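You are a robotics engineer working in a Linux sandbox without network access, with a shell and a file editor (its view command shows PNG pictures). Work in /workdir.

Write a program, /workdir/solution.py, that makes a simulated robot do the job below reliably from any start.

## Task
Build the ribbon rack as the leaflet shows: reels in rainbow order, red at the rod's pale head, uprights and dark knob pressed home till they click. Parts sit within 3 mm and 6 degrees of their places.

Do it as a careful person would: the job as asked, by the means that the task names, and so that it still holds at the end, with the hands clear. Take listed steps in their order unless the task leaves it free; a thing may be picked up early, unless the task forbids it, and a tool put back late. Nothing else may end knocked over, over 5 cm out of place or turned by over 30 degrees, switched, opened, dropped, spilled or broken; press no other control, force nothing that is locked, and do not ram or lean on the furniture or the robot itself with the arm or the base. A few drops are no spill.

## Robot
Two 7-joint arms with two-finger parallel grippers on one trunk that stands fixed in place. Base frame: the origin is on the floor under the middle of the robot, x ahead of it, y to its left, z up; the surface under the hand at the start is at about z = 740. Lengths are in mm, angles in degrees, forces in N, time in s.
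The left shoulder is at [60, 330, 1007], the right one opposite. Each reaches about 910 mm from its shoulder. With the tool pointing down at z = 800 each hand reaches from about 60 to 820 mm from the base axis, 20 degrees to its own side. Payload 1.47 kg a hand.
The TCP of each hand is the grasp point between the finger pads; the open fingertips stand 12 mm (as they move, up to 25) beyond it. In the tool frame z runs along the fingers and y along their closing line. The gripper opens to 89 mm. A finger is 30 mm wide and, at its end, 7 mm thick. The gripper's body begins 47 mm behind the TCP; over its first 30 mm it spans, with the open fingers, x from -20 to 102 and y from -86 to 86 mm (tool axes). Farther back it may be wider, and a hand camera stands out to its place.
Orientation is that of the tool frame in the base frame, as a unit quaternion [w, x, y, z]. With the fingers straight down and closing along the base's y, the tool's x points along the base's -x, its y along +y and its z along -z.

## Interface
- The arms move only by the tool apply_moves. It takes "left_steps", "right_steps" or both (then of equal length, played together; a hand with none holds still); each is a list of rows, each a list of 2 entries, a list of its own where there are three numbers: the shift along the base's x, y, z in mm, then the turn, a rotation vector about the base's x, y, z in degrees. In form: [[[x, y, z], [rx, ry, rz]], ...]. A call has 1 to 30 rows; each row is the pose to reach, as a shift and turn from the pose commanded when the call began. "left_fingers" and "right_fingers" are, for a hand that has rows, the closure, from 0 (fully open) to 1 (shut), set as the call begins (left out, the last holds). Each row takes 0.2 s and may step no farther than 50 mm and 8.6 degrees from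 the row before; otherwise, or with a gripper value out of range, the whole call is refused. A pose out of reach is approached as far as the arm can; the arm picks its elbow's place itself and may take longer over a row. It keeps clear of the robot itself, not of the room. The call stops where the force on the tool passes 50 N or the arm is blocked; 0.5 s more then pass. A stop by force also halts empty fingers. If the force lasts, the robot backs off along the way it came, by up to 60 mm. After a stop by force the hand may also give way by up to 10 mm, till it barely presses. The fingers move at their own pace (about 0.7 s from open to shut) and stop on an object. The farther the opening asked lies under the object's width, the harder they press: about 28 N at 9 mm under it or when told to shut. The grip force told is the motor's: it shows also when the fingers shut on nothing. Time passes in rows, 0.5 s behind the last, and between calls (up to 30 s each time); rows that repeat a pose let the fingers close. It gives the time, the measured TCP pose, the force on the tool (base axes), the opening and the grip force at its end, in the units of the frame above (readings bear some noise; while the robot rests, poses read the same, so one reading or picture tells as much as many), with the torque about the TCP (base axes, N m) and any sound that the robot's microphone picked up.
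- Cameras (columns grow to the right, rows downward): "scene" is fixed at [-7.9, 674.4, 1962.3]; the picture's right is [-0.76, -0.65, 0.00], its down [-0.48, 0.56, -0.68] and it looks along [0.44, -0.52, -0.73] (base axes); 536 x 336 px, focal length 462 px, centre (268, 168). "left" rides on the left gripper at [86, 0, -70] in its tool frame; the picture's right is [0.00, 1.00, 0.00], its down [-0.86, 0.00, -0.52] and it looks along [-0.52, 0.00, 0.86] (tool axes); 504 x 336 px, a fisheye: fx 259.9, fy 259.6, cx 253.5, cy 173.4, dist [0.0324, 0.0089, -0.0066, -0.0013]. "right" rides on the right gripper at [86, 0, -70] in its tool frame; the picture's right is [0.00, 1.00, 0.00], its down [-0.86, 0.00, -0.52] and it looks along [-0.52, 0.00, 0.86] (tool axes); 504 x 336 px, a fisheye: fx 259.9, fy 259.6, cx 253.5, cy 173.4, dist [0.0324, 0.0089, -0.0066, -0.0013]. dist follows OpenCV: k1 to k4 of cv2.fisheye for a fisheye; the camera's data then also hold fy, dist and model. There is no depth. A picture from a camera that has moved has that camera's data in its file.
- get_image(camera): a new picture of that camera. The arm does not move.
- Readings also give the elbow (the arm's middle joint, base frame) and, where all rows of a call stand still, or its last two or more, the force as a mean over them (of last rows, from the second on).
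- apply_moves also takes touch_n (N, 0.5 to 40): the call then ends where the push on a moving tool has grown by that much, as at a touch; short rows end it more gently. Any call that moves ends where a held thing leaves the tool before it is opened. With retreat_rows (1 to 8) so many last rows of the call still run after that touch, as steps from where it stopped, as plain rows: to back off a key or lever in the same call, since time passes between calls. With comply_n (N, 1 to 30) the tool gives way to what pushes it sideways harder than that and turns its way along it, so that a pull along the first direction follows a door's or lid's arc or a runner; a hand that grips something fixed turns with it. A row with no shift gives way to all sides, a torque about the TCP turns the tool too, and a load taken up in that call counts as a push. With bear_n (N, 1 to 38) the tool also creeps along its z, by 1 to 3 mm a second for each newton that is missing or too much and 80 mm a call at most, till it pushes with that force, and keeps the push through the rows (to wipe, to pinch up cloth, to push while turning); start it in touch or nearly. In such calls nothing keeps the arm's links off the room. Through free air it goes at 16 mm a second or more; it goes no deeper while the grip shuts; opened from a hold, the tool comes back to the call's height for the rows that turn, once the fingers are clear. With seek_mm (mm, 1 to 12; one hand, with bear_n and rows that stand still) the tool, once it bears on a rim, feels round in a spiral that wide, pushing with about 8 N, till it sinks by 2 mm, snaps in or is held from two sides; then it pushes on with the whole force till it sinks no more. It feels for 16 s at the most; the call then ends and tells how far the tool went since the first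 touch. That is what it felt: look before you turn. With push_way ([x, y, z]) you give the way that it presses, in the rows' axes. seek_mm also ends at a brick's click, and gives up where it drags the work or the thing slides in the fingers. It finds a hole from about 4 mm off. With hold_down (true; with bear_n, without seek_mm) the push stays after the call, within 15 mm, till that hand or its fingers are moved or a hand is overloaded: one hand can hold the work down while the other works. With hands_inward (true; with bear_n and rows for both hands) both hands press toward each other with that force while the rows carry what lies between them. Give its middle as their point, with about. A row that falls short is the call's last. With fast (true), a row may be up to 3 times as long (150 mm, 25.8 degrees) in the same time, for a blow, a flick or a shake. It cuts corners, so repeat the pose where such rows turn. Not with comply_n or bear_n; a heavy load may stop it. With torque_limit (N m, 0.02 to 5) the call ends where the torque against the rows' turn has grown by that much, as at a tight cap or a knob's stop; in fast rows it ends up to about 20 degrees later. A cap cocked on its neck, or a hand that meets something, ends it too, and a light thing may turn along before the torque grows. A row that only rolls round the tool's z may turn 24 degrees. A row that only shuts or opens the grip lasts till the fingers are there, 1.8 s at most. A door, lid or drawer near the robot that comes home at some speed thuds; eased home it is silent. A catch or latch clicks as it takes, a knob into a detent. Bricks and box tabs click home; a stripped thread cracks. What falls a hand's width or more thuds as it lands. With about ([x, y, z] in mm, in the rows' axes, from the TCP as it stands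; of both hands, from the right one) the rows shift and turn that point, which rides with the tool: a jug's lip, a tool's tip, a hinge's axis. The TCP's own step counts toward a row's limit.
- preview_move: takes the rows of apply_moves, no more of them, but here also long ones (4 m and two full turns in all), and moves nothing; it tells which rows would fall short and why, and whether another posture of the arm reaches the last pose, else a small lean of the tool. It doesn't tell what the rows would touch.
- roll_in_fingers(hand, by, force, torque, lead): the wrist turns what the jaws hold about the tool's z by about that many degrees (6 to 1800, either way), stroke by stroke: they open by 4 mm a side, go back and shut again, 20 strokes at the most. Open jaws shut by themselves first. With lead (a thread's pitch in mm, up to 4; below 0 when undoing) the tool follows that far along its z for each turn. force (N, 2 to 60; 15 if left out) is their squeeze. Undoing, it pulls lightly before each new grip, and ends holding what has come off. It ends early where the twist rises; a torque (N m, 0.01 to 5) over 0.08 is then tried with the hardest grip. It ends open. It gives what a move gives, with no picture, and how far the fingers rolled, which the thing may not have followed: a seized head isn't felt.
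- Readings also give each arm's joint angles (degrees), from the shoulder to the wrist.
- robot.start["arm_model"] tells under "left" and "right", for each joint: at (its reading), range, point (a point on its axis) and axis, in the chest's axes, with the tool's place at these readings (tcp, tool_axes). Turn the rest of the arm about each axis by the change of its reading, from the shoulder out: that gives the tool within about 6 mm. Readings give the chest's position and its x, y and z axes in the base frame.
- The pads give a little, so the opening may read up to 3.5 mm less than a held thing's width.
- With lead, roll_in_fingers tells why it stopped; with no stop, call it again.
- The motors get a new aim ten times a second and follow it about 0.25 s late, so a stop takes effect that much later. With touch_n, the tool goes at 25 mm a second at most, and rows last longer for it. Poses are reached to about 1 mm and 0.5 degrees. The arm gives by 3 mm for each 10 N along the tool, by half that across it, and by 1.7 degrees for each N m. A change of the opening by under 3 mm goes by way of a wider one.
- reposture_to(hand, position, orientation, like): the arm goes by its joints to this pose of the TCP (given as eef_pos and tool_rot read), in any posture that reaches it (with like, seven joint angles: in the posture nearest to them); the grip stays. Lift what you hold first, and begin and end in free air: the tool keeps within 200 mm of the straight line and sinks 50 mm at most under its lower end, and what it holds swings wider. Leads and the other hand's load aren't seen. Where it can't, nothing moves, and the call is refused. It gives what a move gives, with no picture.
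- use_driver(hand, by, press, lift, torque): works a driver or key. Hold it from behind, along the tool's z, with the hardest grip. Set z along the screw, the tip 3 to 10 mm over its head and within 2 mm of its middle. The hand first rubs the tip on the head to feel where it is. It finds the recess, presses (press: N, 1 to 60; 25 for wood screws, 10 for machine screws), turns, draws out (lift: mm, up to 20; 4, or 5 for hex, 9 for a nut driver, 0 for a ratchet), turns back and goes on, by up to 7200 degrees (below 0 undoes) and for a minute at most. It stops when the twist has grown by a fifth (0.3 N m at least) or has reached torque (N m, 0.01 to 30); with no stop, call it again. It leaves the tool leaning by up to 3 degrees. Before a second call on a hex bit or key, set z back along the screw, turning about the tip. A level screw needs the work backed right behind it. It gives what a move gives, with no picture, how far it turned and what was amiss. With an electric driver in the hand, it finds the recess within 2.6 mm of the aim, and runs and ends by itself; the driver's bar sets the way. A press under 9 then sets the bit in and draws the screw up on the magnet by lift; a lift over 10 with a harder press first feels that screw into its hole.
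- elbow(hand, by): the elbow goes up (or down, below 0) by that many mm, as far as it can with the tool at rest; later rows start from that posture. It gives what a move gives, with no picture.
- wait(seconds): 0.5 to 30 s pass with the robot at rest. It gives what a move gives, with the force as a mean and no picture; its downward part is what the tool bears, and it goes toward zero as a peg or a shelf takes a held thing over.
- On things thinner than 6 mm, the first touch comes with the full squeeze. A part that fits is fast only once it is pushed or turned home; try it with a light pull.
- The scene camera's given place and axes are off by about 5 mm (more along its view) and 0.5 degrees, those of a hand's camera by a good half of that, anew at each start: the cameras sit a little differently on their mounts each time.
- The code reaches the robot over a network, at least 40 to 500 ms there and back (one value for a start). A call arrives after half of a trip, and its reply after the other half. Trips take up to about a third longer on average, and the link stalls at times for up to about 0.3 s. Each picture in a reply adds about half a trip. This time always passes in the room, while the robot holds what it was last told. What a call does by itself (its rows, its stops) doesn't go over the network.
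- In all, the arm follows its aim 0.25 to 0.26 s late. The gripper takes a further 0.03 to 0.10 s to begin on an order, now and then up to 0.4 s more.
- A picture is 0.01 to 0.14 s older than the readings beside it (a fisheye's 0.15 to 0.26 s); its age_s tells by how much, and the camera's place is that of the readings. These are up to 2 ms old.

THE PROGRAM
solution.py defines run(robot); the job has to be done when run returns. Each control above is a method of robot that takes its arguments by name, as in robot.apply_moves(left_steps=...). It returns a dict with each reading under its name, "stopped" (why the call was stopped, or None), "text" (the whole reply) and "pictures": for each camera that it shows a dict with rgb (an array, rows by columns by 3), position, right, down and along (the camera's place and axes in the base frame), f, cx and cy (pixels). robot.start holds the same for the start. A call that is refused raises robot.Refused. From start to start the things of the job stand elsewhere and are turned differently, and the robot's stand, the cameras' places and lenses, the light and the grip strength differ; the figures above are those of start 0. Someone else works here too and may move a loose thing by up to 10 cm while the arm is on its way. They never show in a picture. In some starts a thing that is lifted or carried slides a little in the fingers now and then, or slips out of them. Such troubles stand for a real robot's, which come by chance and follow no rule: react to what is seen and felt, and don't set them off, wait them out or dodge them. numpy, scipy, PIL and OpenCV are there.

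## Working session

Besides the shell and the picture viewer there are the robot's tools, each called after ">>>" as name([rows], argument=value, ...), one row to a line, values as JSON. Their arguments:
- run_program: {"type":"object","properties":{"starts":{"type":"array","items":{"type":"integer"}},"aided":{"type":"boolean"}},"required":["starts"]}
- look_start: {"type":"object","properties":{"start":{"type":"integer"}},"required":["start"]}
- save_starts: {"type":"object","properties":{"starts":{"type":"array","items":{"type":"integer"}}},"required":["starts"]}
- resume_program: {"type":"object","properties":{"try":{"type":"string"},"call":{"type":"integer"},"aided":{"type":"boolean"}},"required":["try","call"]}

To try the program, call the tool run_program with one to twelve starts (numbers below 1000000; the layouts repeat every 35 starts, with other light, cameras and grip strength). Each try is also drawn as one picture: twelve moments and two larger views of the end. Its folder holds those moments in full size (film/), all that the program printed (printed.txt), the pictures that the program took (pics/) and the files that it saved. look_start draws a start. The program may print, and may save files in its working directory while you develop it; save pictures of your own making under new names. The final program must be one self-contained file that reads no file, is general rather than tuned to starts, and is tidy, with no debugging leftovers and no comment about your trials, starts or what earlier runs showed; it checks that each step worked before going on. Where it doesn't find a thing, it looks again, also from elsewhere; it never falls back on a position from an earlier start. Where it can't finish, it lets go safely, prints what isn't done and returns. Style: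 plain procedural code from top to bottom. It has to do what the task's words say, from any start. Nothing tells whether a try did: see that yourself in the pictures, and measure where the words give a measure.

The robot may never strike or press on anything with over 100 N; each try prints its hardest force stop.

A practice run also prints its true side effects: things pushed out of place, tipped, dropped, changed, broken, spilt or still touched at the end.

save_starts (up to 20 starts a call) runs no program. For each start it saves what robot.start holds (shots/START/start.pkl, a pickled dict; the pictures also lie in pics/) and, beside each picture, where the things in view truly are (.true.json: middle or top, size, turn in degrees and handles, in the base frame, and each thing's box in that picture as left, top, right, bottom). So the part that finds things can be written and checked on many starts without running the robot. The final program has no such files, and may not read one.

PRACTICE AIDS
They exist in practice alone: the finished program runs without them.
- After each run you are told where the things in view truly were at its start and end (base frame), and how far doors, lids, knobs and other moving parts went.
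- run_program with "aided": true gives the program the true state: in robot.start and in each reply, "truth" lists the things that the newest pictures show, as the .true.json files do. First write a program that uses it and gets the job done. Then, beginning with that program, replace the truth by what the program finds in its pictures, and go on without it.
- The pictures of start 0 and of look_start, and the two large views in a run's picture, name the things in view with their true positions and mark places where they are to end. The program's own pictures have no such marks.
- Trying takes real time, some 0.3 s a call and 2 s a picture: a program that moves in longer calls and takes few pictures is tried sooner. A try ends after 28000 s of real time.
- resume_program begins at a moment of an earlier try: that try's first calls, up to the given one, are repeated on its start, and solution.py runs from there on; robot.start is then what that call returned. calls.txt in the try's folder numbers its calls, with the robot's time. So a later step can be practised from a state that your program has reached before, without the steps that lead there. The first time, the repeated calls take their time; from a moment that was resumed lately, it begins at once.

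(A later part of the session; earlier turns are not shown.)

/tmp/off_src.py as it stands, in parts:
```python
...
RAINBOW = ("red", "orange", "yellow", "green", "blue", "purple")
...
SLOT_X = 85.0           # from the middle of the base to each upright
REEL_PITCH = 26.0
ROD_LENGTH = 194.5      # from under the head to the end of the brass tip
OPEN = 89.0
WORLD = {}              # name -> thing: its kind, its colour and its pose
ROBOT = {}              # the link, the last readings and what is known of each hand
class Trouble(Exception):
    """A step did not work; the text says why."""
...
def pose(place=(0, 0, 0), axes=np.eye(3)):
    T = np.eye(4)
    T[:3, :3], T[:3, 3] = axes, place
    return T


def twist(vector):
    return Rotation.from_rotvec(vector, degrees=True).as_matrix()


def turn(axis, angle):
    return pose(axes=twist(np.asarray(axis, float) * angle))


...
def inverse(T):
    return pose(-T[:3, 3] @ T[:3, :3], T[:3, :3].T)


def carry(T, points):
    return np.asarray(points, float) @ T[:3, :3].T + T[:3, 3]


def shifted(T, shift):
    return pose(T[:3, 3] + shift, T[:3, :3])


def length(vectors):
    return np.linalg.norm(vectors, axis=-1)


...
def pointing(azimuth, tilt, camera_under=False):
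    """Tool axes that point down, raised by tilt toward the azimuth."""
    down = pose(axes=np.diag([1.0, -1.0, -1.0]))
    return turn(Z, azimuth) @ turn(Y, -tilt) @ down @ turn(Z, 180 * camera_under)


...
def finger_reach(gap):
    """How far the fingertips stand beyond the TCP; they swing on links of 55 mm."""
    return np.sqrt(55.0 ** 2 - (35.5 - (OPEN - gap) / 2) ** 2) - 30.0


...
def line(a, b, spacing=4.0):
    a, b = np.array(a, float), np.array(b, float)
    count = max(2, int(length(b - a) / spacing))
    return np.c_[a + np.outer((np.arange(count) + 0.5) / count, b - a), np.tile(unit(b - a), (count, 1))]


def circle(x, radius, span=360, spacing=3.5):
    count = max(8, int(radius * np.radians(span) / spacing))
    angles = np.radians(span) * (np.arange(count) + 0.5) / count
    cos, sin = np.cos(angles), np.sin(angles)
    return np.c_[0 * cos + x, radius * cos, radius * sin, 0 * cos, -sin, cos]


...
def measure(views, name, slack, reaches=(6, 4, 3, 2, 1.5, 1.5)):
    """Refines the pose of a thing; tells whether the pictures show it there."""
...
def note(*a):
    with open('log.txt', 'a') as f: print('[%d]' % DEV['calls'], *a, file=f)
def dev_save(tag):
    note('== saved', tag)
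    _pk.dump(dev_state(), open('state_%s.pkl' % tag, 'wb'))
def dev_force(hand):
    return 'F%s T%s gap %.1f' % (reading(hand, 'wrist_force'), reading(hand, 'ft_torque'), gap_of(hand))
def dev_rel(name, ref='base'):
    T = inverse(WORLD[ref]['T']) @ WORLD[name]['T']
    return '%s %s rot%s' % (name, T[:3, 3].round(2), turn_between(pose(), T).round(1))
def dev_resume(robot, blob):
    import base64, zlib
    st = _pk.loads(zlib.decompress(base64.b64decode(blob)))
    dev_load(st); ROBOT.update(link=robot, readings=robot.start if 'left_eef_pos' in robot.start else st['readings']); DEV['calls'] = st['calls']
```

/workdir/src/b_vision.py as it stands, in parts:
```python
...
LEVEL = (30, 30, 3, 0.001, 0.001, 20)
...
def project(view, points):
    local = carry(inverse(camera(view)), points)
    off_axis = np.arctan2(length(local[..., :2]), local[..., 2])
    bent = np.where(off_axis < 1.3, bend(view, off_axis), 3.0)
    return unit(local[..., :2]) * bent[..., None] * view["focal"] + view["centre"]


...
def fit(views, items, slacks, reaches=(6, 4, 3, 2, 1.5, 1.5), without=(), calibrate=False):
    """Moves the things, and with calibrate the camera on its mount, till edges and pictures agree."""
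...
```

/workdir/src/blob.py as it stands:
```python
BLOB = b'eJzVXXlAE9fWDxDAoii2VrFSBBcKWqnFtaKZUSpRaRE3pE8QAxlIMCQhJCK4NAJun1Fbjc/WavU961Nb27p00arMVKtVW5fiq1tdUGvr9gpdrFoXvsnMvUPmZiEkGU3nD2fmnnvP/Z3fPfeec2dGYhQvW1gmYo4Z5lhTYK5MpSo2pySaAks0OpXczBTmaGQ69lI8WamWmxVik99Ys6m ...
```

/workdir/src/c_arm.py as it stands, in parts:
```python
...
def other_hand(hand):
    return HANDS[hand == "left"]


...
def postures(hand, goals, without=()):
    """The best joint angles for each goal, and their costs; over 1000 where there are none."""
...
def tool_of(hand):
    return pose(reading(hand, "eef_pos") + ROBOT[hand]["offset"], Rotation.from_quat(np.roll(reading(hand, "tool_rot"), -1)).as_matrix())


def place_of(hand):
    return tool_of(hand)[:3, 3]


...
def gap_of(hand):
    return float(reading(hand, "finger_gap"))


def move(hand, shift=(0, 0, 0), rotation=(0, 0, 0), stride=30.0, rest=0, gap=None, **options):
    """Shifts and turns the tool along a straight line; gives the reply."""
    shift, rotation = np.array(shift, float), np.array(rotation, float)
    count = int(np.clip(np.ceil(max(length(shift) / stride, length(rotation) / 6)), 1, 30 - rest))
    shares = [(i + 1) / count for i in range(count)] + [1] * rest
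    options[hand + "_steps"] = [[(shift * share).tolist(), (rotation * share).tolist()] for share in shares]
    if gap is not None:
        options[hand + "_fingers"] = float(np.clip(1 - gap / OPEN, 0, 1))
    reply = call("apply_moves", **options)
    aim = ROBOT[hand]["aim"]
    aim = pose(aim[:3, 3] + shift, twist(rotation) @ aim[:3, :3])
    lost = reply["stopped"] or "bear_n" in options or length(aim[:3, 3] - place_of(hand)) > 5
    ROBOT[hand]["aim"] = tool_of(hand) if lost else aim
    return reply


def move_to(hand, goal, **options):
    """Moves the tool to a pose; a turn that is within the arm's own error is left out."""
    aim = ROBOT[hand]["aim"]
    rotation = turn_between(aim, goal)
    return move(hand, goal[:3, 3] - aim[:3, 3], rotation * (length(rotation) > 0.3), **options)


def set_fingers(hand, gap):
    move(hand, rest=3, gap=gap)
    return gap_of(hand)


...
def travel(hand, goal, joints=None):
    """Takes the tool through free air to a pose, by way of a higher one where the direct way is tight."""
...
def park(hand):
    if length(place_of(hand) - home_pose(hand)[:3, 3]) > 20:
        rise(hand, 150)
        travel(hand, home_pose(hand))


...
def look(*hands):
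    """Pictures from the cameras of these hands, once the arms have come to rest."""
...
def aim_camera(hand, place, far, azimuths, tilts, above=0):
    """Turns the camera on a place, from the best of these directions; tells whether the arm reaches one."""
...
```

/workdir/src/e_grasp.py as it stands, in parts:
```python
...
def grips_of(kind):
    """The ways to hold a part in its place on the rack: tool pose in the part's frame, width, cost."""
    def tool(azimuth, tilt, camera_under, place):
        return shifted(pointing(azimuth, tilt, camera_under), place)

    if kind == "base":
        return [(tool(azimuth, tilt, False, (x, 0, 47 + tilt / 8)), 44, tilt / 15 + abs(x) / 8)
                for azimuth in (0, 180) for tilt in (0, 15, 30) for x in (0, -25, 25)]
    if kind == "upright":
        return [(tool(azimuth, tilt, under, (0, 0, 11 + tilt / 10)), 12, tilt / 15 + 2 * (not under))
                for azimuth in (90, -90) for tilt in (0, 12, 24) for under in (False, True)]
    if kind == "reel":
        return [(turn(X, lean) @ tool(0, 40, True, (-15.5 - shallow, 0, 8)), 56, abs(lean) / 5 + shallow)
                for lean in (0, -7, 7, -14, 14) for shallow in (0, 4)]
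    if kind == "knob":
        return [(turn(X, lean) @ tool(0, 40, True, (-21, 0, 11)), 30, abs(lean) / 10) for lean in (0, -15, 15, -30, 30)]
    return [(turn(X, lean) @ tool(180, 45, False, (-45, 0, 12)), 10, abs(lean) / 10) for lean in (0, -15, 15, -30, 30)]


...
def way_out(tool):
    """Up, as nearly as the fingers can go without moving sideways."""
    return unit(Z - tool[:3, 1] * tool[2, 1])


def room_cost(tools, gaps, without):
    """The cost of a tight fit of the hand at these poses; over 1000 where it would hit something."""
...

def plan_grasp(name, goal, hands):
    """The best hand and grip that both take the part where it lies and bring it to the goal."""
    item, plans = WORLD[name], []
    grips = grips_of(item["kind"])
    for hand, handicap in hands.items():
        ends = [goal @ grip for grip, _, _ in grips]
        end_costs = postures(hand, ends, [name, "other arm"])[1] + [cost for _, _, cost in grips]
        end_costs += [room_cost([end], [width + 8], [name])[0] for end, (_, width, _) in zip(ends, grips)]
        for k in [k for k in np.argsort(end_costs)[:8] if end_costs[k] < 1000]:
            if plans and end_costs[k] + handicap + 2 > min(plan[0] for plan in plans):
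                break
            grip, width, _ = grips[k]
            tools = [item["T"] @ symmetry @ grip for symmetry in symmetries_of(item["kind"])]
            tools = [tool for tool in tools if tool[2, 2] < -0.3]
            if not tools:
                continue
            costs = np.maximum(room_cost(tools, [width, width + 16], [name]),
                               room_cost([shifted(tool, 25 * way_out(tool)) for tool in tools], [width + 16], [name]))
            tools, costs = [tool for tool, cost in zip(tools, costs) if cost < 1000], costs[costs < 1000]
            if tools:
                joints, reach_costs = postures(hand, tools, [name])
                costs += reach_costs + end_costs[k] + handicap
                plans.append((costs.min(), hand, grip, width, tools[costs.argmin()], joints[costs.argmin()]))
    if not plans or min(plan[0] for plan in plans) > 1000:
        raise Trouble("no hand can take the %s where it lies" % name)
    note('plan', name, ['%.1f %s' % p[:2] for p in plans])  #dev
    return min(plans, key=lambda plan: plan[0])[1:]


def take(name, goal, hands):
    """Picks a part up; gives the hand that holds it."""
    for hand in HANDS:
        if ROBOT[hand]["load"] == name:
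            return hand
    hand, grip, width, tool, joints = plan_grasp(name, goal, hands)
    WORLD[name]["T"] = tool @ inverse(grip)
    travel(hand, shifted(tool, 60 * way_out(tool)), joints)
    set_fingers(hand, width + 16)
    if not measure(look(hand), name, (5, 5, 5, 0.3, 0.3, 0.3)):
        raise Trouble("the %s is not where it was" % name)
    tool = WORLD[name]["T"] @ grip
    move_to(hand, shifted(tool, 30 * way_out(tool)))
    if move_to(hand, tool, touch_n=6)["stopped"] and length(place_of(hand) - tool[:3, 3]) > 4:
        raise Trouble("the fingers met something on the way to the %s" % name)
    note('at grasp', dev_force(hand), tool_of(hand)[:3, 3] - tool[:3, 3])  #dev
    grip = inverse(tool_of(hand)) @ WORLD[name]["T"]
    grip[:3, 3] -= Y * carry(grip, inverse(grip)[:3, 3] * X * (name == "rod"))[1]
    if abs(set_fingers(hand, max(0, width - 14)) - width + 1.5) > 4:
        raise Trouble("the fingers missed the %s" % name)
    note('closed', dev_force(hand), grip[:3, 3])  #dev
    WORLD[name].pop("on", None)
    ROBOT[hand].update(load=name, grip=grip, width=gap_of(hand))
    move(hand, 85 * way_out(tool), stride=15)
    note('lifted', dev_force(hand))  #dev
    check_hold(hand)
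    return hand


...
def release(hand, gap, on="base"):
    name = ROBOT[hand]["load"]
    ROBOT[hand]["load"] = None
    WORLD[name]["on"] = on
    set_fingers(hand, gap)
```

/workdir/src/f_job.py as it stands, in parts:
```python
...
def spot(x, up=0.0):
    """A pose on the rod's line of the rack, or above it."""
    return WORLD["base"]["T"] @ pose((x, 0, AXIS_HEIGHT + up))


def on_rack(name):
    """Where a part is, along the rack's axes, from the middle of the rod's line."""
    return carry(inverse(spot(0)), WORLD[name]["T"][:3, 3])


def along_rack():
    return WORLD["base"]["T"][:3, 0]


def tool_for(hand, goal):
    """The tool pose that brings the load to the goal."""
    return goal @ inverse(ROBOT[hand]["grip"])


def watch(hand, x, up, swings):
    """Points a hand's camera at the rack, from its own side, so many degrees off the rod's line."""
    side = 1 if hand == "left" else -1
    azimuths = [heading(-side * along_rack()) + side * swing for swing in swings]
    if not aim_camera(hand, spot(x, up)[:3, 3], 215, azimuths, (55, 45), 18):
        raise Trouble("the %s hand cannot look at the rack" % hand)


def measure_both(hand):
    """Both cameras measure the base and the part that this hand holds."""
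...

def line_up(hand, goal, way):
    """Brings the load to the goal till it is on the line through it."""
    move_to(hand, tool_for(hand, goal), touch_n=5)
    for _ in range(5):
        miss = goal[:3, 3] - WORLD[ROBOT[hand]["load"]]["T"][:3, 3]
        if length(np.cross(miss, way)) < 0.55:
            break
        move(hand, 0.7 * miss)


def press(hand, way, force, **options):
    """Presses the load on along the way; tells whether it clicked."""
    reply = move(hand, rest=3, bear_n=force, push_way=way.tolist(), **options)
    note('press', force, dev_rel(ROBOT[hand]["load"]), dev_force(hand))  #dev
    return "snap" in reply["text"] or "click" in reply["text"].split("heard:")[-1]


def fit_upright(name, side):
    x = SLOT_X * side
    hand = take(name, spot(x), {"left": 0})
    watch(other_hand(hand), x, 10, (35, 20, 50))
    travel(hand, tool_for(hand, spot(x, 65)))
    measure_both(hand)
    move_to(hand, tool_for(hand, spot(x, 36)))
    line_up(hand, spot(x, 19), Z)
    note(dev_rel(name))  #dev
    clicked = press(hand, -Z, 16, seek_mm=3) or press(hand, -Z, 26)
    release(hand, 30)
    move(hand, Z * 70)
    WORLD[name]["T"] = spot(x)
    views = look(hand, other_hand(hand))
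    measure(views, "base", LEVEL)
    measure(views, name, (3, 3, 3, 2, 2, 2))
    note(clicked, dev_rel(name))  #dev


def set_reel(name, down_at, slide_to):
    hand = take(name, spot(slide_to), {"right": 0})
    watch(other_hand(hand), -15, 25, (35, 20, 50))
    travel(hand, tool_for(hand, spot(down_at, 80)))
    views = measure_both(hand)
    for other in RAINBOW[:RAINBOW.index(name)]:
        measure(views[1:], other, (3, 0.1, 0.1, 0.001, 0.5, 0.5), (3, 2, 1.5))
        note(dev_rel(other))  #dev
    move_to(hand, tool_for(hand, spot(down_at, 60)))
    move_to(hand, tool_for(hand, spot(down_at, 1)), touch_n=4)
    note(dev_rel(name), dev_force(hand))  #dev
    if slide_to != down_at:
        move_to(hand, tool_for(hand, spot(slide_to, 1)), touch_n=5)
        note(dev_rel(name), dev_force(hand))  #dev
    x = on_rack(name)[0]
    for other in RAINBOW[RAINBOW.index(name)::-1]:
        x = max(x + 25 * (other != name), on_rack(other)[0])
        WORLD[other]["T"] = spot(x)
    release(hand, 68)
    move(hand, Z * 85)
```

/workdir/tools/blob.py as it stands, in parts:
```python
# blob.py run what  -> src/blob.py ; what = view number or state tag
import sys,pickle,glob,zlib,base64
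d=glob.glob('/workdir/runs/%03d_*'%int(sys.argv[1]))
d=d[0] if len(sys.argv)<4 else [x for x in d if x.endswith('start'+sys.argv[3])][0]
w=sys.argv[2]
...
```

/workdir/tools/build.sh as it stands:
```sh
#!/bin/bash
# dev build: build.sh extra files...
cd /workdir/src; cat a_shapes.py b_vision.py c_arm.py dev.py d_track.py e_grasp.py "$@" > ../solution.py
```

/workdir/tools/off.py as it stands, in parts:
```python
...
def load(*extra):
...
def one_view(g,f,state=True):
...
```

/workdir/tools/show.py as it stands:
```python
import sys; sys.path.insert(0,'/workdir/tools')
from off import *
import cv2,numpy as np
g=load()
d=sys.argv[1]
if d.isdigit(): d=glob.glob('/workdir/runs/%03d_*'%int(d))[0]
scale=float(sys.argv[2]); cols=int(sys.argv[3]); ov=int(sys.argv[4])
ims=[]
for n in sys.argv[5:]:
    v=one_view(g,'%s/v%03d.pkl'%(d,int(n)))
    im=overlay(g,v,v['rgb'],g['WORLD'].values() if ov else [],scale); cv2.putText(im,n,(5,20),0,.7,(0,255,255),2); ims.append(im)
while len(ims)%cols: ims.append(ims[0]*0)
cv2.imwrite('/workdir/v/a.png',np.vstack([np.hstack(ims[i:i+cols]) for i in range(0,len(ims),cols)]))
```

```bash
cd /workdir; cat $(ls -d runs/* | tail -1)/log.txt | cut -c1-220
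```

```text
[59] plan upright 1 ['6.8 left', '5.8 left', '3.4 left']
[63] measure upright 1 q 0.79 by [-0.87 -0.43 -0.11] [-0.01 -0.02  0.01]
[65] at grasp F[-0.7  0.2 -0.2] T[0.01 0.01 0.01] gap 28.3 [ 0.2  -1.03 -1.7 ]
[66] closed F[0.3 0.6 0.2] T[-0.01 -0.02  0.  ] gap 11.9 [-2.32  0.   10.24]
[67] lifted F[ 0.1  0.6 -0.3] T[-0.03  0.02  0.07] gap 11.9
[73] measure base q 0.82 by [-0.01 -0.02 -0.73] [-0.    0.    0.11]
[73] load upright 1 q 0.77 1 by [ 1.4  -0.4   0.74] [0.96 0.73 0.08]
[76] upright 1 [-84.93  -0.51  78.05] rot[ 0. -0.  0.]
[77]    <77 apply_moves the left tool went since the first touch: [0.4, -0.7, -0.9] | heard: snap | stopped in row 4 (left hand): it sank and bears again, or is held from two sides; the commanded pose is now the measured
[77] press 16 upright 1 [-85.36  -0.96  60.93] rot[ 0.3 -1.1  0.1] F[-0.2  0.3  1.1] T[ 0.03 -0.01 -0.03] gap 11.9
[82] measure base q 0.81 by [ 0.04 -0.13  0.05] [-0.    0.   -0.04]
[82] measure upright 1 q 0.77 by [ 0.09 -0.11  1.1 ] [0.39 0.11 0.33]
[82] True upright 1 [-85.11  -0.09  60.1 ] rot[ 0.1 -0.4  0.3]
[82] == saved uprights
[85] plan red ['2.5 right']
[89] measure red q 0.92 by [-0.54  0.17  0.15] [ 0.  0. -0.]
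[91] at grasp F[-0.4 -0.2  0.2] T[ 0.03 -0.01  0.  ] gap 71.7 [ 0.12  0.08 -1.39]
[92] closed F[0.  0.1 0. ] T[ 0.03 -0.04  0.02] gap 55.3 [-5.63  0.   15.22]
[93] lifted F[-0.8 -0.8 -0.6] T[ 0.02 -0.01 -0.01] gap 55.3
[98] measure base q 0.81 by [-0.13 -0.05  0.18] [-0.    0.   -0.02]
[98] load red q 0.90 1 by [-0.05  0.5   2.93] [-3.44 -0.02 -0.45]
[100] red [ 8.02  0.18 58.94] rot[-0.  -0.1 -0.2] F[0.8 0.3 1.2] T[ 0.02 -0.01  0.  ] gap 54.7
[102] plan orange ['5.3 right']
[107] measure orange q 0.92 by [-0.23  0.09  0.21] [-0.  0. -0.]
[109] at grasp F[-0.2 -0.6  0. ] T[-0.04  0.04  0.03] gap 72.3 [-0.1   1.3  -0.36]
[110] closed F[0.  0.5 0.2] T[0.03 0.01 0.  ] gap 55.7 [-5.92  0.   16.54]
[111] lifted F[ 0.5  0.1 -0.2] T[ 0.   -0.01 -0.04] gap 55.7
[116] measure base q 0.81 by [ 0.09  0.1  -0.06] [-0.    0.   -0.05]
[116] load orange q 0.90 1 by [-0.16 -0.65  1.43] [-0.34 -0.   -0.34]
[116] measure red q 0.82 by [ 0.   -0.95  0.  ] [-0.13 -0.   -0.06]
[116] red [ 7.07 -0.   59.  ] rot[-0.   0.1 -0.1]
[118]    <118 apply_moves stopped in row 2 (right hand): the force on the tool changed by as much as was asked; the commanded pose now lies on the row's line, as far along as the tool got || 
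[118] orange [-26.05  -1.28  59.77] rot[ 0.1 -0.  -0. ] F[ 0.3 -0.1  0.5] T[ 0.01 -0.02  0.01] gap 54.9
[119] orange [ 7.34 -0.03 61.44] rot[ 0.1  0.1 -0.1] F[ 0.2  0.1 -0.1] T[-0.02  0.01 -0.02] gap 54.9
[121] plan yellow ['6.5 right']
[126] measure yellow q 0.93 by [ 0.1  -0.41  0.  ] [-0.  0.  0.]
[128] at grasp F[1.2 0.3 0.7] T[ 0.03  0.   -0.01] gap 71.9 [0.76 0.84 0.54]
[129] closed F[-1.   0.7  0.5] T[ 0.01  0.   -0.02] gap 55.7 [-7.9   0.   15.56]
[130] lifted F[0.4 0.6 0.2] T[0.01 0.01 0.  ] gap 55.7
[135] measure base q 0.79 by [-0.06  0.03  0.32] [-0.    0.    0.04]
[135] load yellow q 0.88 1 by [ 0.12 -0.16 -1.11] [ 0.23  0.   -0.66]
[135] measure red q 0.79 by [ 0.    0.23 -0.  ] [-0.24 -0.   -0.05]
[135] red [32.57 -0.   59.  ] rot[-0.   0.2 -0.1]
[135] measure orange q 0.81 by [ 0.    0.36 -0.  ] [ 0.04  0.   -0.03]
[135] orange [ 7.7 -0.  59. ] rot[-0. -0. -0.]
[137]    <137 apply_moves stopped in row 1 (right hand): the force on the tool changed by as much as was asked; the commanded pose now lies on the row's line, as far along as the tool got || 
[137] yellow [-16.77  -1.37 113.7 ] rot[-0.1 -0.   0.2] F[ 0.2 -0.4  0.9] T[ 0.02  0.01 -0.03] gap 55.7
[138]    <138 apply_moves stopped in row 1 (right hand): the force on the tool changed by as much as was asked; the commanded pose now lies on the row's line, as far along as the tool got || 
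[138] yellow [-15.85  -1.47 114.04] rot[-0.1 -0.2  0.2] F[ 0.1 -0.6  0.7] T[0.04 0.02 0.  ] gap 55.7
[140] plan green ['10.3 right']
[144] measure green q 0.91 by [ 0.88  0.31 -0.41] [-0. -0. -0.]
[146] at grasp F[-0.1 -0.6 -0.3] T[ 0.01 -0.01  0.  ] gap 71.6 [0.77 1.57 0.32]
[147] closed F[-0.6  0.7  0. ] T[-0.03  0.   -0.02] gap 56.2 [-7.14  0.   15.9 ]
[148] lifted F[-0.7 -0.5 -0.5] T[0.04 0.   0.01] gap 56.2
[153] measure base q 0.82 by [ 0.07 -0.05 -0.38] [-0.    0.   -0.08]
[153] load green q 0.88 1 by [ 0.09 -1.98 -1.31] [0.69 0.01 0.71]
[153] measure red q 0.79 by [-0.   -1.17 -0.01] [-0.23  0.   -0.06]
[153] red [32.98  0.   58.99] rot[-0.   0.2 -0.1]
[153] measure orange q 0.77 by [ 0.   -0.74  0.  ] [-0.    0.    0.04]
[153] orange [ 8.41 -0.   59.  ] rot[0. 0. 0.]
[153] measure yellow q 0.00 by [-0.   -1.71 -0.  ] [0.03 0.   0.02]
[153] yellow [-15.85  -0.    59.  ] rot[0. 0. 0.]
[155]    <155 apply_moves stopped in row 1 (right hand): the force on the tool changed by as much as was asked; the commanded pose now lies on the row's line, as far along as the tool got || 
[155] green [-14.07   0.38 114.73] rot[ 0.1 -0.1 -0. ] F[-0.1  0.   1. ] T[ 0.03 -0.02  0.  ] gap 56.2
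[156]    <156 apply_moves stopped in row 1 (right hand): the force on the tool changed by as much as was asked; the commanded pose now lies on the row's line, as far along as the tool got || 
[156] green [-14.82   1.17 114.52] rot[-0.1 -0.4  0.1] F[-0.7 -0.2  1.8] T[ 0.   -0.03  0.02] gap 56.2
[158] plan blue ['5.1 right']
[162] measure blue q 0.91 by [-0.45  0.37  0.29] [-0.  0. -0.]
[164] at grasp F[-0.8  0.2 -0.5] T[ 0.01 -0.02 -0.01] gap 72.1 [-1.12  0.32 -2.12]
[165] closed F[-0.5 -0.1  1.6] T[-0.01 -0.04 -0.01] gap 55.4 [-4.82  0.   15.11]
[166] lifted F[0.2 0.3 0.6] T[ 0.01 -0.01  0.03] gap 55.4
[171] measure base q 0.66 by [-0.33  0.09  0.33] [-0.    0.   -0.08]
[171] load blue q 0.91 1 by [-0.5   0.31  1.34] [-0.06  0.   -0.45]
[171] measure red q 0.21 by [-0.   -1.84 -0.  ] [ 0.03 -0.    0.02]
[171] red [60.18  0.   59.  ] rot[0. 0. 0.]
[171] measure orange q 0.00 by [-0.   -1.84 -0.  ] [ 0.03 -0.    0.01]
[171] orange [35.18  0.   59.  ] rot[0. 0. 0.]
[171] measure yellow q 0.00 by [ 0.   -1.76  0.  ] [ 0.05 -0.   -0.04]
[171] yellow [10.18  0.   59.  ] rot[0. 0. 0.]
[171] measure green q 0.00 by [-0.    1.49 -0.  ] [ 0.   -0.   -0.01]
[171] green [-14.82  -0.    59.  ] rot[0. 0. 0.]
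[173] blue [-42.65  -0.09  58.94] rot[-0.1 -0.   0.1] F[0.3 0.7 2.4] T[ 0.07 -0.02 -0.02] gap 55.4
[174] blue [-39.08  -0.1   59.19] rot[-0.   0.2  0. ] F[-1.5 -1.2  3. ] T[ 0.04  0.01 -0.03] gap 55.4
[176] plan purple ['2.6 right']
[181] measure purple q 0.92 by [0.34 0.43 0.35] [-0. -0.  0.]
[183] at grasp F[-0.8 -0.1  0.3] T[-0.06  0.02  0.03] gap 71.5 [-0.65 -0.33  1.97]
[184] closed F[ 0.2  0.8 -0.9] T[ 0.    0.01 -0.03] gap 55.9 [-8.32  0.   17.3 ]
[185] lifted F[-0.4 -0.6 -1.2] T[0.02 0.   0.02] gap 55.9
[190] measure base q 0.67 by [ 0.22 -0.02 -0.54] [ 0.    0.   -0.04]
[190] load purple q 0.87 1 by [-0.16 -0.98 -0.98] [ 1.2  -0.   -0.41]
[190] measure red q 0.12 by [ 0.    1.11 -0.  ] [-0.01  0.   -0.01]
[190] red [60.92  0.   59.  ] rot[0. 0. 0.]
[190] measure orange q 0.08 by [ 0.    0.53 -0.  ] [-0.01  0.   -0.01]
[190] orange [35.92  0.   59.  ] rot[0. 0. 0.]
[190] measure yellow q 0.00 by [0.01 0.39 0.  ] [ 0.03 -0.   -0.  ]
[190] yellow [10.92  0.   59.  ] rot[0. 0. 0.]
[190] measure green q 0.00 by [0.   0.21 0.  ] [-0.07  0.   -0.01]
[190] green [-14.08  -0.    59.  ] rot[0. 0. 0.]
[190] measure blue q 0.68 by [ 0.01 -0.55  0.  ] [-0.05  0.   -0.02]
[190] blue [-39.63  -0.01  59.  ] rot[ 0.  0. -0.]
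[192]    <192 apply_moves stopped in row 1 (right hand): the force on the tool changed by as much as was asked; the commanded pose now lies on the row's line, as far along as the tool got || 
[192] purple [-63.3    0.13 115.1 ] rot[-0.  -0.2 -0.3] F[-0.6  0.5  0.2] T[0.03 0.   0.  ] gap 55.9
[197] measure red q 0.12 by [0.  0.5 0. ] [ 0.   -0.    0.01]
[197] red [61.7  0.  59. ] rot[0. 0. 0.]
[197] measure orange q 0.00 by [-0.   -0.22 -0.  ] [ 0. -0.  0.]
[197] orange [36.7  0.  59. ] rot[0. 0. 0.]
[197] measure yellow q 0.00 by [ 0.   -0.41  0.  ] [ 0.03 -0.    0.01]
[197] yellow [11.7  0.  59. ] rot[0. 0. 0.]
[197] measure green q 0.00 by [-0.   -0.56  0.  ] [-0.04  0.   -0.  ]
[197] green [-13.3  -0.   59. ] rot[0. 0. 0.]
[197] measure blue q 0.68 by [ 0.01 -1.17  0.01] [-0.02  0.   -0.05]
[197] blue [-39.46  -0.01  59.01] rot[ 0.  0. -0.]
[197] measure purple q 0.00 by [-0.  -1.8  0. ] [ 0.04 -0.    0.01]
[197] purple [-63.3  -0.   59. ] rot[0. 0. 0.]
[197] == saved reels
```

```bash
cd /workdir && python3 tools/show.py 11 2 2 1 89 97 134 135
```

```text
(no output)
```

View /workdir/v/a.png

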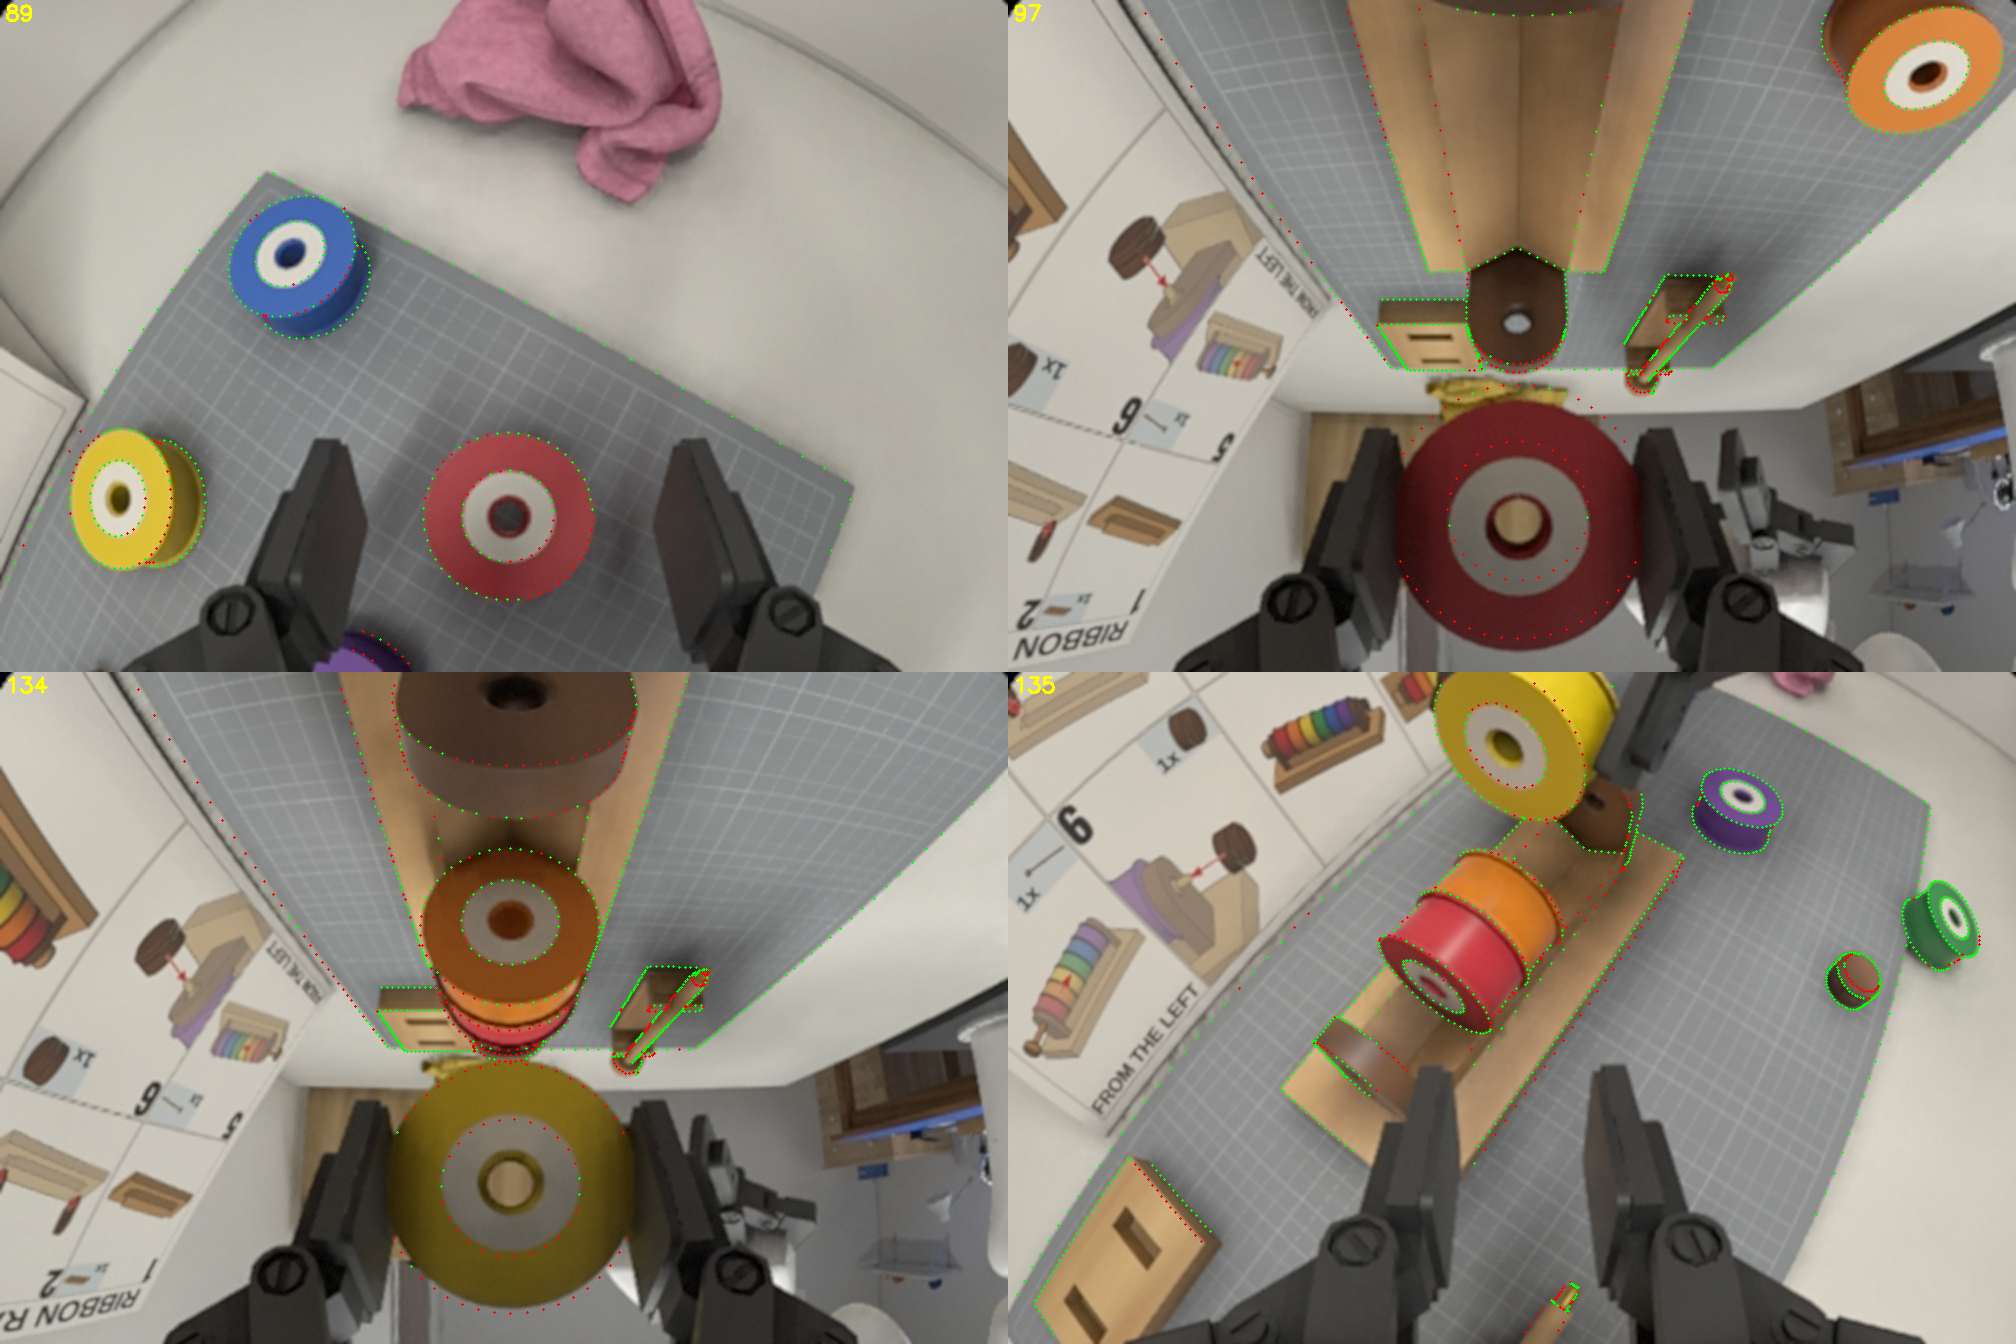

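```bash
cd /workdir && cat > /tmp/t6.py <<'EOF'
import sys; sys.path.insert(0,'/workdir/tools')
from off import *
g=load('d_track.py','e_grasp.py'); globals().update({k:v for k,v in g.items() if not k.startswith('__')})
g['note']=lambda *a:None
import cv2
def rect(v,T,x,half=24,s=10):
    u=np.arange(-half,half,1/s); Yy,Zz=np.meshgrid(u,-u)
    P=carry(T,np.stack([0*Yy+x,Yy,Zz],-1).reshape(-1,3)); px=project(v,P).reshape(Yy.shape+(2,))
    im=cv2.remap(v['rgb'][:,:,::-1].copy(),px.astype(np.float32),None,cv2.INTER_CUBIC); im=(255*np.clip(im/np.percentile(im,97),0,1)**.6).astype(np.uint8)
    c=half*s
    for r in (5,6,7,21): cv2.circle(im,(c,c),r*s,(0,255,0),1)
    return im
ims=[]
for f,name,x in (('011_start8/v097','upright 2',-6),('011_start8/v134','upright 1',6),('010_start8/v059','upright 2',-6),('011_start8/v082','upright 1',-6),('011_start8/v098','upright 1',6),('011_start8/v097','red',-12.5),('011_start8/v097','red',12.5),('011_start8/v134','orange',-12.5)):
    v=one_view(g,'runs/'+f+'.pkl'); it=WORLD[name]
    fit([v],[it],[(.3,2,2,.3,.3,.3) if 'up' in name else (5,5,5,.1,.1,.1)],(6,3,2,1.5,1.5),[name]); print(f,dev_rel(name))
    ims.append(rect(v,it['T'],x))
cv2.imwrite('v/a.png',np.vstack([np.hstack(ims[:4]),np.hstack(ims[4:])]))
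EOF
python3 /tmp/t6.py
```

```text
011_start8/v097 upright 2 [85.03  0.17 59.7 ] rot[-0.  0.  0.]
011_start8/v134 upright 1 [-85.07   0.29  60.18] rot[ 0.1 -0.4  0.3]
010_start8/v059 upright 2 [85.02 -0.47 58.76] rot[-0.  0.  0.]
011_start8/v082 upright 1 [-84.95  -0.43  59.57] rot[ 0. -0.  0.]
011_start8/v098 upright 1 [-85.1   -0.42  59.87] rot[ 0.1 -0.4  0.3]
011_start8/v097 red [  4.47  -0.18 141.88] rot[ 0.3 -0.   0.2]
011_start8/v097 red [  4.47  -0.18 141.88] rot[ 0.3 -0.   0.2]
011_start8/v134 orange [ 8.    0.27 58.39] rot[ 0.  0. -0.]
```

View /workdir/v/a.png

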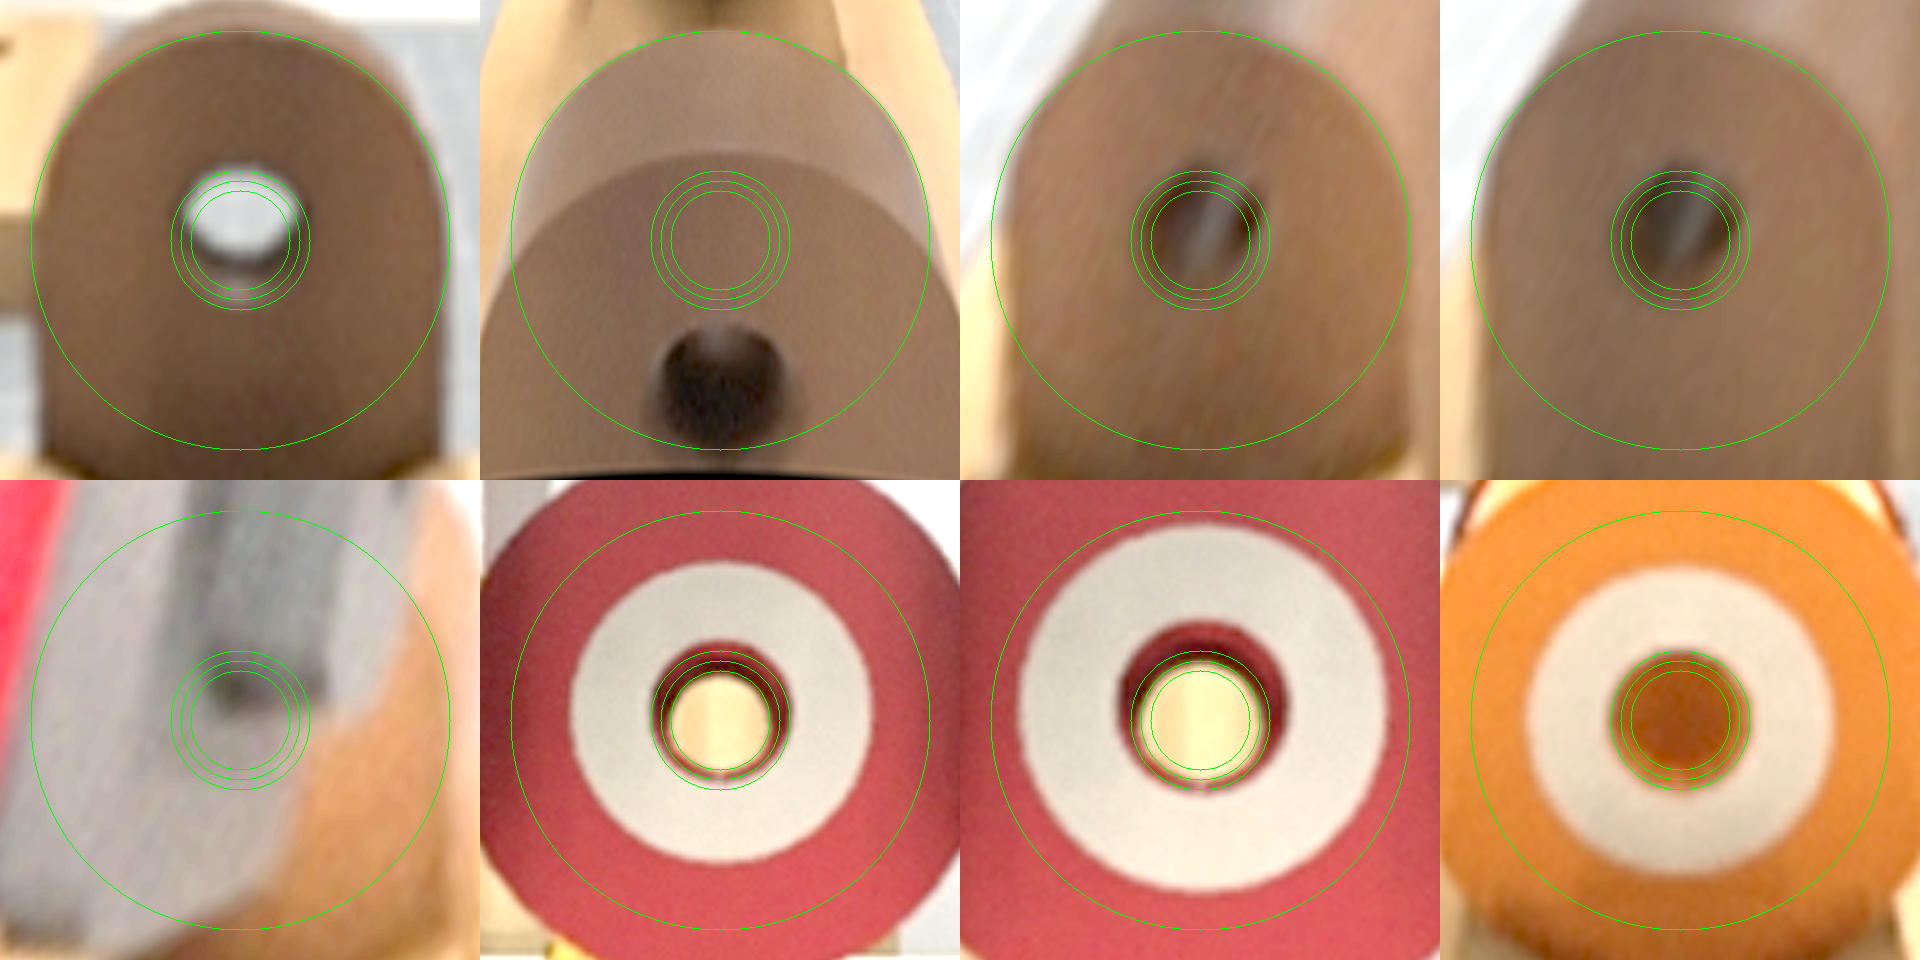

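```bash
cd /workdir && python3 - <<'EOF'
p='src/c_arm.py'; s=open(p).read()
a=s.index('''    aim = ROBOT[hand]["aim"]
    aim = pose(aim[:3, 3] + shift'''); b=s.index('def move_to(')
s=s[:a]+'''    aim, share = ROBOT[hand]["aim"], 1.0
    if reply["stopped"] and length(shift) > 0:
        share = np.clip((place_of(hand) - aim[:3, 3]) @ shift / (shift @ shift), 0, 1)
    aim = pose(aim[:3, 3] + share * shift, twist(share * rotation) @ aim[:3, :3])
    lost = "bear_n" in options or "measured one" in reply["text"] or length(aim[:3, 3] - place_of(hand)) > 5
    ROBOT[hand]["aim"] = tool_of(hand) if lost else aim
    return reply


'''+s[b:]
s=s.replace('''def set_fingers(''','''def settle(hand, goal, tolerance, free=np.zeros(3)):
    """Corrects the tool's place by its readings; a miss along the free way does not count."""
    for _ in range(6):
        miss = goal[:3, 3] - place_of(hand)
        if length(miss - free * (miss @ free)) < tolerance:
            break
        move(hand, 0.7 * miss)


def set_fingers(''')
open(p,'w').write(s)

p='src/e_grasp.py'; s=open(p).read()
s=s.replace('''    return [(turn(X, lean) @ tool(180, 45, False, (-45, 0, 12)), 10, abs(lean) / 10) for lean in (0, -15, 15, -30, 30)]''',
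'''    return [(turn(X, lean) @ tool(180, tilt, False, (-46, 0, 13)), 10, abs(lean) / 10 + abs(tilt - 30) / 10)
            for lean in (0, -15, 15) for tilt in (45, 30, 15)]''')
s=s.replace('''def plan_grasp(name, goal, hands):
    """The best hand and grip that both take the part where it lies and bring it to the goal."""''','''def goal_costs(hand, name, goals):
    """For each grip of a part, the cost of holding it at the goals."""
    grips = grips_of(WORLD[name]["kind"])
    costs = np.array([cost for _, _, cost in grips], float)
    for goal in goals:
        ends = [goal @ grip for grip, _, _ in grips]
        costs += postures(hand, ends, [name, "other arm"])[1] / len(goals) + 1000 * (len(goals) > 1) * 0
        costs += [room_cost([end], [width + 8], [name])[0] for end, (_, width, _) in zip(ends, grips)]
    return costs


def plan_grasp(name, goals, hands):
    """The best hand and grip that both take the part where it lies and bring it to the goals."""''')
s=s.replace(''' / len(goals) + 1000 * (len(goals) > 1) * 0''','')
a=s.index('        ends = [goal @ grip for grip, _, _ in grips]\n        end_costs'); b=s.index('        for k in [k for k')
s=s[:a]+'        end_costs = goal_costs(hand, name, goals)\n'+s[b:]
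s=s.replace("def take(name, goal, hands):","def take(name, goals, hands):").replace("plan_grasp(name, goal, hands)","plan_grasp(name, goals, hands)")
s=s.replace('''    if move_to(hand, tool, touch_n=6)["stopped"] and length(place_of(hand) - tool[:3, 3]) > 4:
        raise Trouble("the fingers met something on the way to the %s" % name)
''','''    move_to(hand, shifted(tool, 1.5 * way_out(tool)), touch_n=6)
    if length(place_of(hand) - tool[:3, 3]) > 6:
        raise Trouble("the fingers met something on the way to the %s" % name)
    settle(hand, tool, 1.3)
''')
open(p,'w').write(s)

p='src/f_job.py'; s=open(p).read()
a=s.index('def line_up('); b=s.index('def press(')
s=s[:a]+'''def line_up(hand, goal, way):
    """Brings the load to the goal till it is on the line through it."""
    move_to(hand, tool_for(hand, goal), touch_n=6)
    settle(hand, tool_for(hand, goal), 0.55, way)


'''+s[b:]
s=s.replace('''    if not aim_camera(hand, spot(x, up)''','''    if gap_of(hand) < 80 and not ROBOT[hand]["load"]:
        set_fingers(hand, OPEN)
    if not aim_camera(hand, spot(x, up)''')
s=s.replace('take(name, spot(x), ','take(name, [spot(x)], ')
s=s.replace('watch(other_hand(hand), x, 10, (35, 20, 50))','watch(other_hand(hand), x, 20, (35, 20, 50))')
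a=s.index('def set_reel(')
s=s[:a]+'''def measure_reels(views):
    """Measures how far along the trough the reels stand."""
    for name in [name for name in RAINBOW if WORLD[name].get("on") == "base"]:
        measure(views, name, (3, 0.3, 0.5, 0.001, 0.5, 0.5), (4, 3, 2, 1.5))
        note(dev_rel(name))  #dev


def set_reel(name):
    """Stands a reel in the trough; the first two are pushed to their places by the next."""
    number = RAINBOW.index(name)
    final = min(14, 66 - REEL_PITCH * number)
    hand = take(name, [spot(final)], {"right": 0})
    watch(other_hand(hand), -20, 45, (35, 20, 50))
    travel(hand, tool_for(hand, spot(final - 10 * (number < 3), 80)))
    measure_reels(measure_both(hand)[1:])
    before = on_rack(RAINBOW[number - 1])[0] if number else final + 28.5
    x = max(before - 28.5, (before - 12.5 - (SLOT_X - 6)) / 2)
    line_up(hand, spot(x, 62), Z)
    press(hand, -Z, 3)
    if on_rack(name)[2] > 4:
        raise Trouble("the %s reel did not go down into the trough" % name)
    if 0 < number < 5:
        if final - x > 4:
            move_to(hand, tool_for(hand, spot(final - 3, 2.5)), touch_n=8)
        settle(hand, tool_for(hand, spot(final, 2)), 0.8, Z)
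        press(hand, -Z, 3)
    x = on_rack(name)[0]
    for other in RAINBOW[number::-1]:
        x = max(x + 25 * (other != name), on_rack(other)[0])
        WORLD[other]["T"] = spot(x)
    release(hand, 68)
    move(hand, Z * 85)


def fingertips_at(x, axes):
    """The tool pose that has the leading edge of the shut fingertips at x on the rod's line."""
    return pose(spot(x)[:3, 3] - axes @ (15, 0, finger_reach(0)), axes)


def thread_rod():
    mouth = SLOT_X + 6 + ROD_LENGTH
    hand = take("rod", [spot(mouth + 15), spot(mouth - 112)], {"left": 0})
    watch(other_hand(hand), 115, 5, (60, 45, 75))
    travel(hand, tool_for(hand, spot(mouth + 15, 55)))
    measure_both(hand)
    move_to(hand, tool_for(hand, spot(mouth + 12, 0.8)))
    measure_both(hand)
    line_up(hand, spot(mouth + 4, 0.8), along_rack())
    note(dev_rel("rod"))  #dev
    press(hand, -along_rack(), 4)
    measure_reels(measure_both(hand)[1:])
    note(dev_rel("rod"))  #dev
    move_to(hand, tool_for(hand, spot(mouth - 115, 0.6)), touch_n=5)
    note(dev_rel("rod"), dev_force(hand))  #dev
    release(hand, 50)
    views = look(hand, other_hand(hand))
    measure(views, "base", LEVEL)
    measure(views, "rod", (3, 3, 3, 0.001, 2, 2))
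    note(dev_rel("rod"))  #dev
    measure_reels(views[1:])
    axes = ROBOT[hand]["aim"][:3, :3]
    move_to(hand, fingertips_at(on_rack("rod")[0] + 16 + 12, axes))
    set_fingers(hand, 0)
    move_to(hand, fingertips_at(SLOT_X + 6 + 16, axes), touch_n=5)
    note('pushed', dev_force(hand), carry(inverse(spot(0)), carry(tool_of(hand), (15, 0, 25))))  #dev
    move(hand, along_rack() * 20 + Z * 20)
    WORLD["rod"]["T"] = spot(SLOT_X + 6, 0.5)
    views = look(hand, other_hand(hand))
    measure(views, "base", LEVEL)
    measure(views, "rod", (3, 3, 3, 0.001, 2, 2))
    note(dev_rel("rod"))  #dev
    measure_reels(views[1:])
    move(hand, Z * 60)


def fit_knob():
    home = SLOT_X + 6 - ROD_LENGTH + 1
    hand = take("knob", [spot(home), spot(home - 25)], {"right": 0})
    helper = other_hand(hand)
    watch(helper, -100, 25, (70, 55, 85))
    travel(hand, tool_for(hand, spot(home - 35, 45)))
    views = measure_both(hand)
    measure_reels(views[1:])
    axes = (WORLD["base"]["T"] @ pointing(180, 30))[:3, :3]
    set_fingers(helper, 0)
    travel(helper, shifted(fingertips_at(SLOT_X + 6 + 16 + 25, axes), Z * 60))
    move_to(helper, fingertips_at(SLOT_X + 6 + 16 + 8, axes))
    move_to(helper, fingertips_at(SLOT_X + 6 + 16 + 1, axes), touch_n=3)
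    move_to(hand, tool_for(hand, spot(home - 22, 0.5)))
    measure_both(hand)
    line_up(hand, spot(home - 14, 0.5), along_rack())
    note(dev_rel("knob"))  #dev
    clicked = press(hand, along_rack(), 14, seek_mm=3) or press(hand, along_rack(), 22)
    release(hand, 50)
    move(hand, -along_rack() * 25)
    move(hand, Z * 60)
    move(helper, along_rack() * 20 + Z * 20)
    views = look(hand, helper)
    measure(views, "base", LEVEL)
    measure(views, "rod", (3, 3, 3, 0.001, 2, 2))
    measure(views, "knob", (3, 3, 3, 0.001, 2, 2))
    note(clicked, dev_rel("rod"), dev_rel("knob"))  #dev
    move(helper, Z * 60)
'''
open(p,'w').write(s)
EOF
cat > src/t_x.py <<'EOF'


def run(robot):
    dev_resume(robot, BLOB)
    park("right")
    watch("left", -20, 45, (35, 20, 50))
    for name in RAINBOW:
        set_reel(name)
    measure_reels(look("left"))
    dev_save('reels')  #dev
    park("right")
    thread_rod()
    dev_save('rod')  #dev
    fit_knob()
    dev_save('knob')  #dev
    park("right"); park("left")
EOF
python3 tools/blob.py 11 uprights; tools/build.sh f_job.py blob.py t_x.py
```

```text
011_start8 call 82
```

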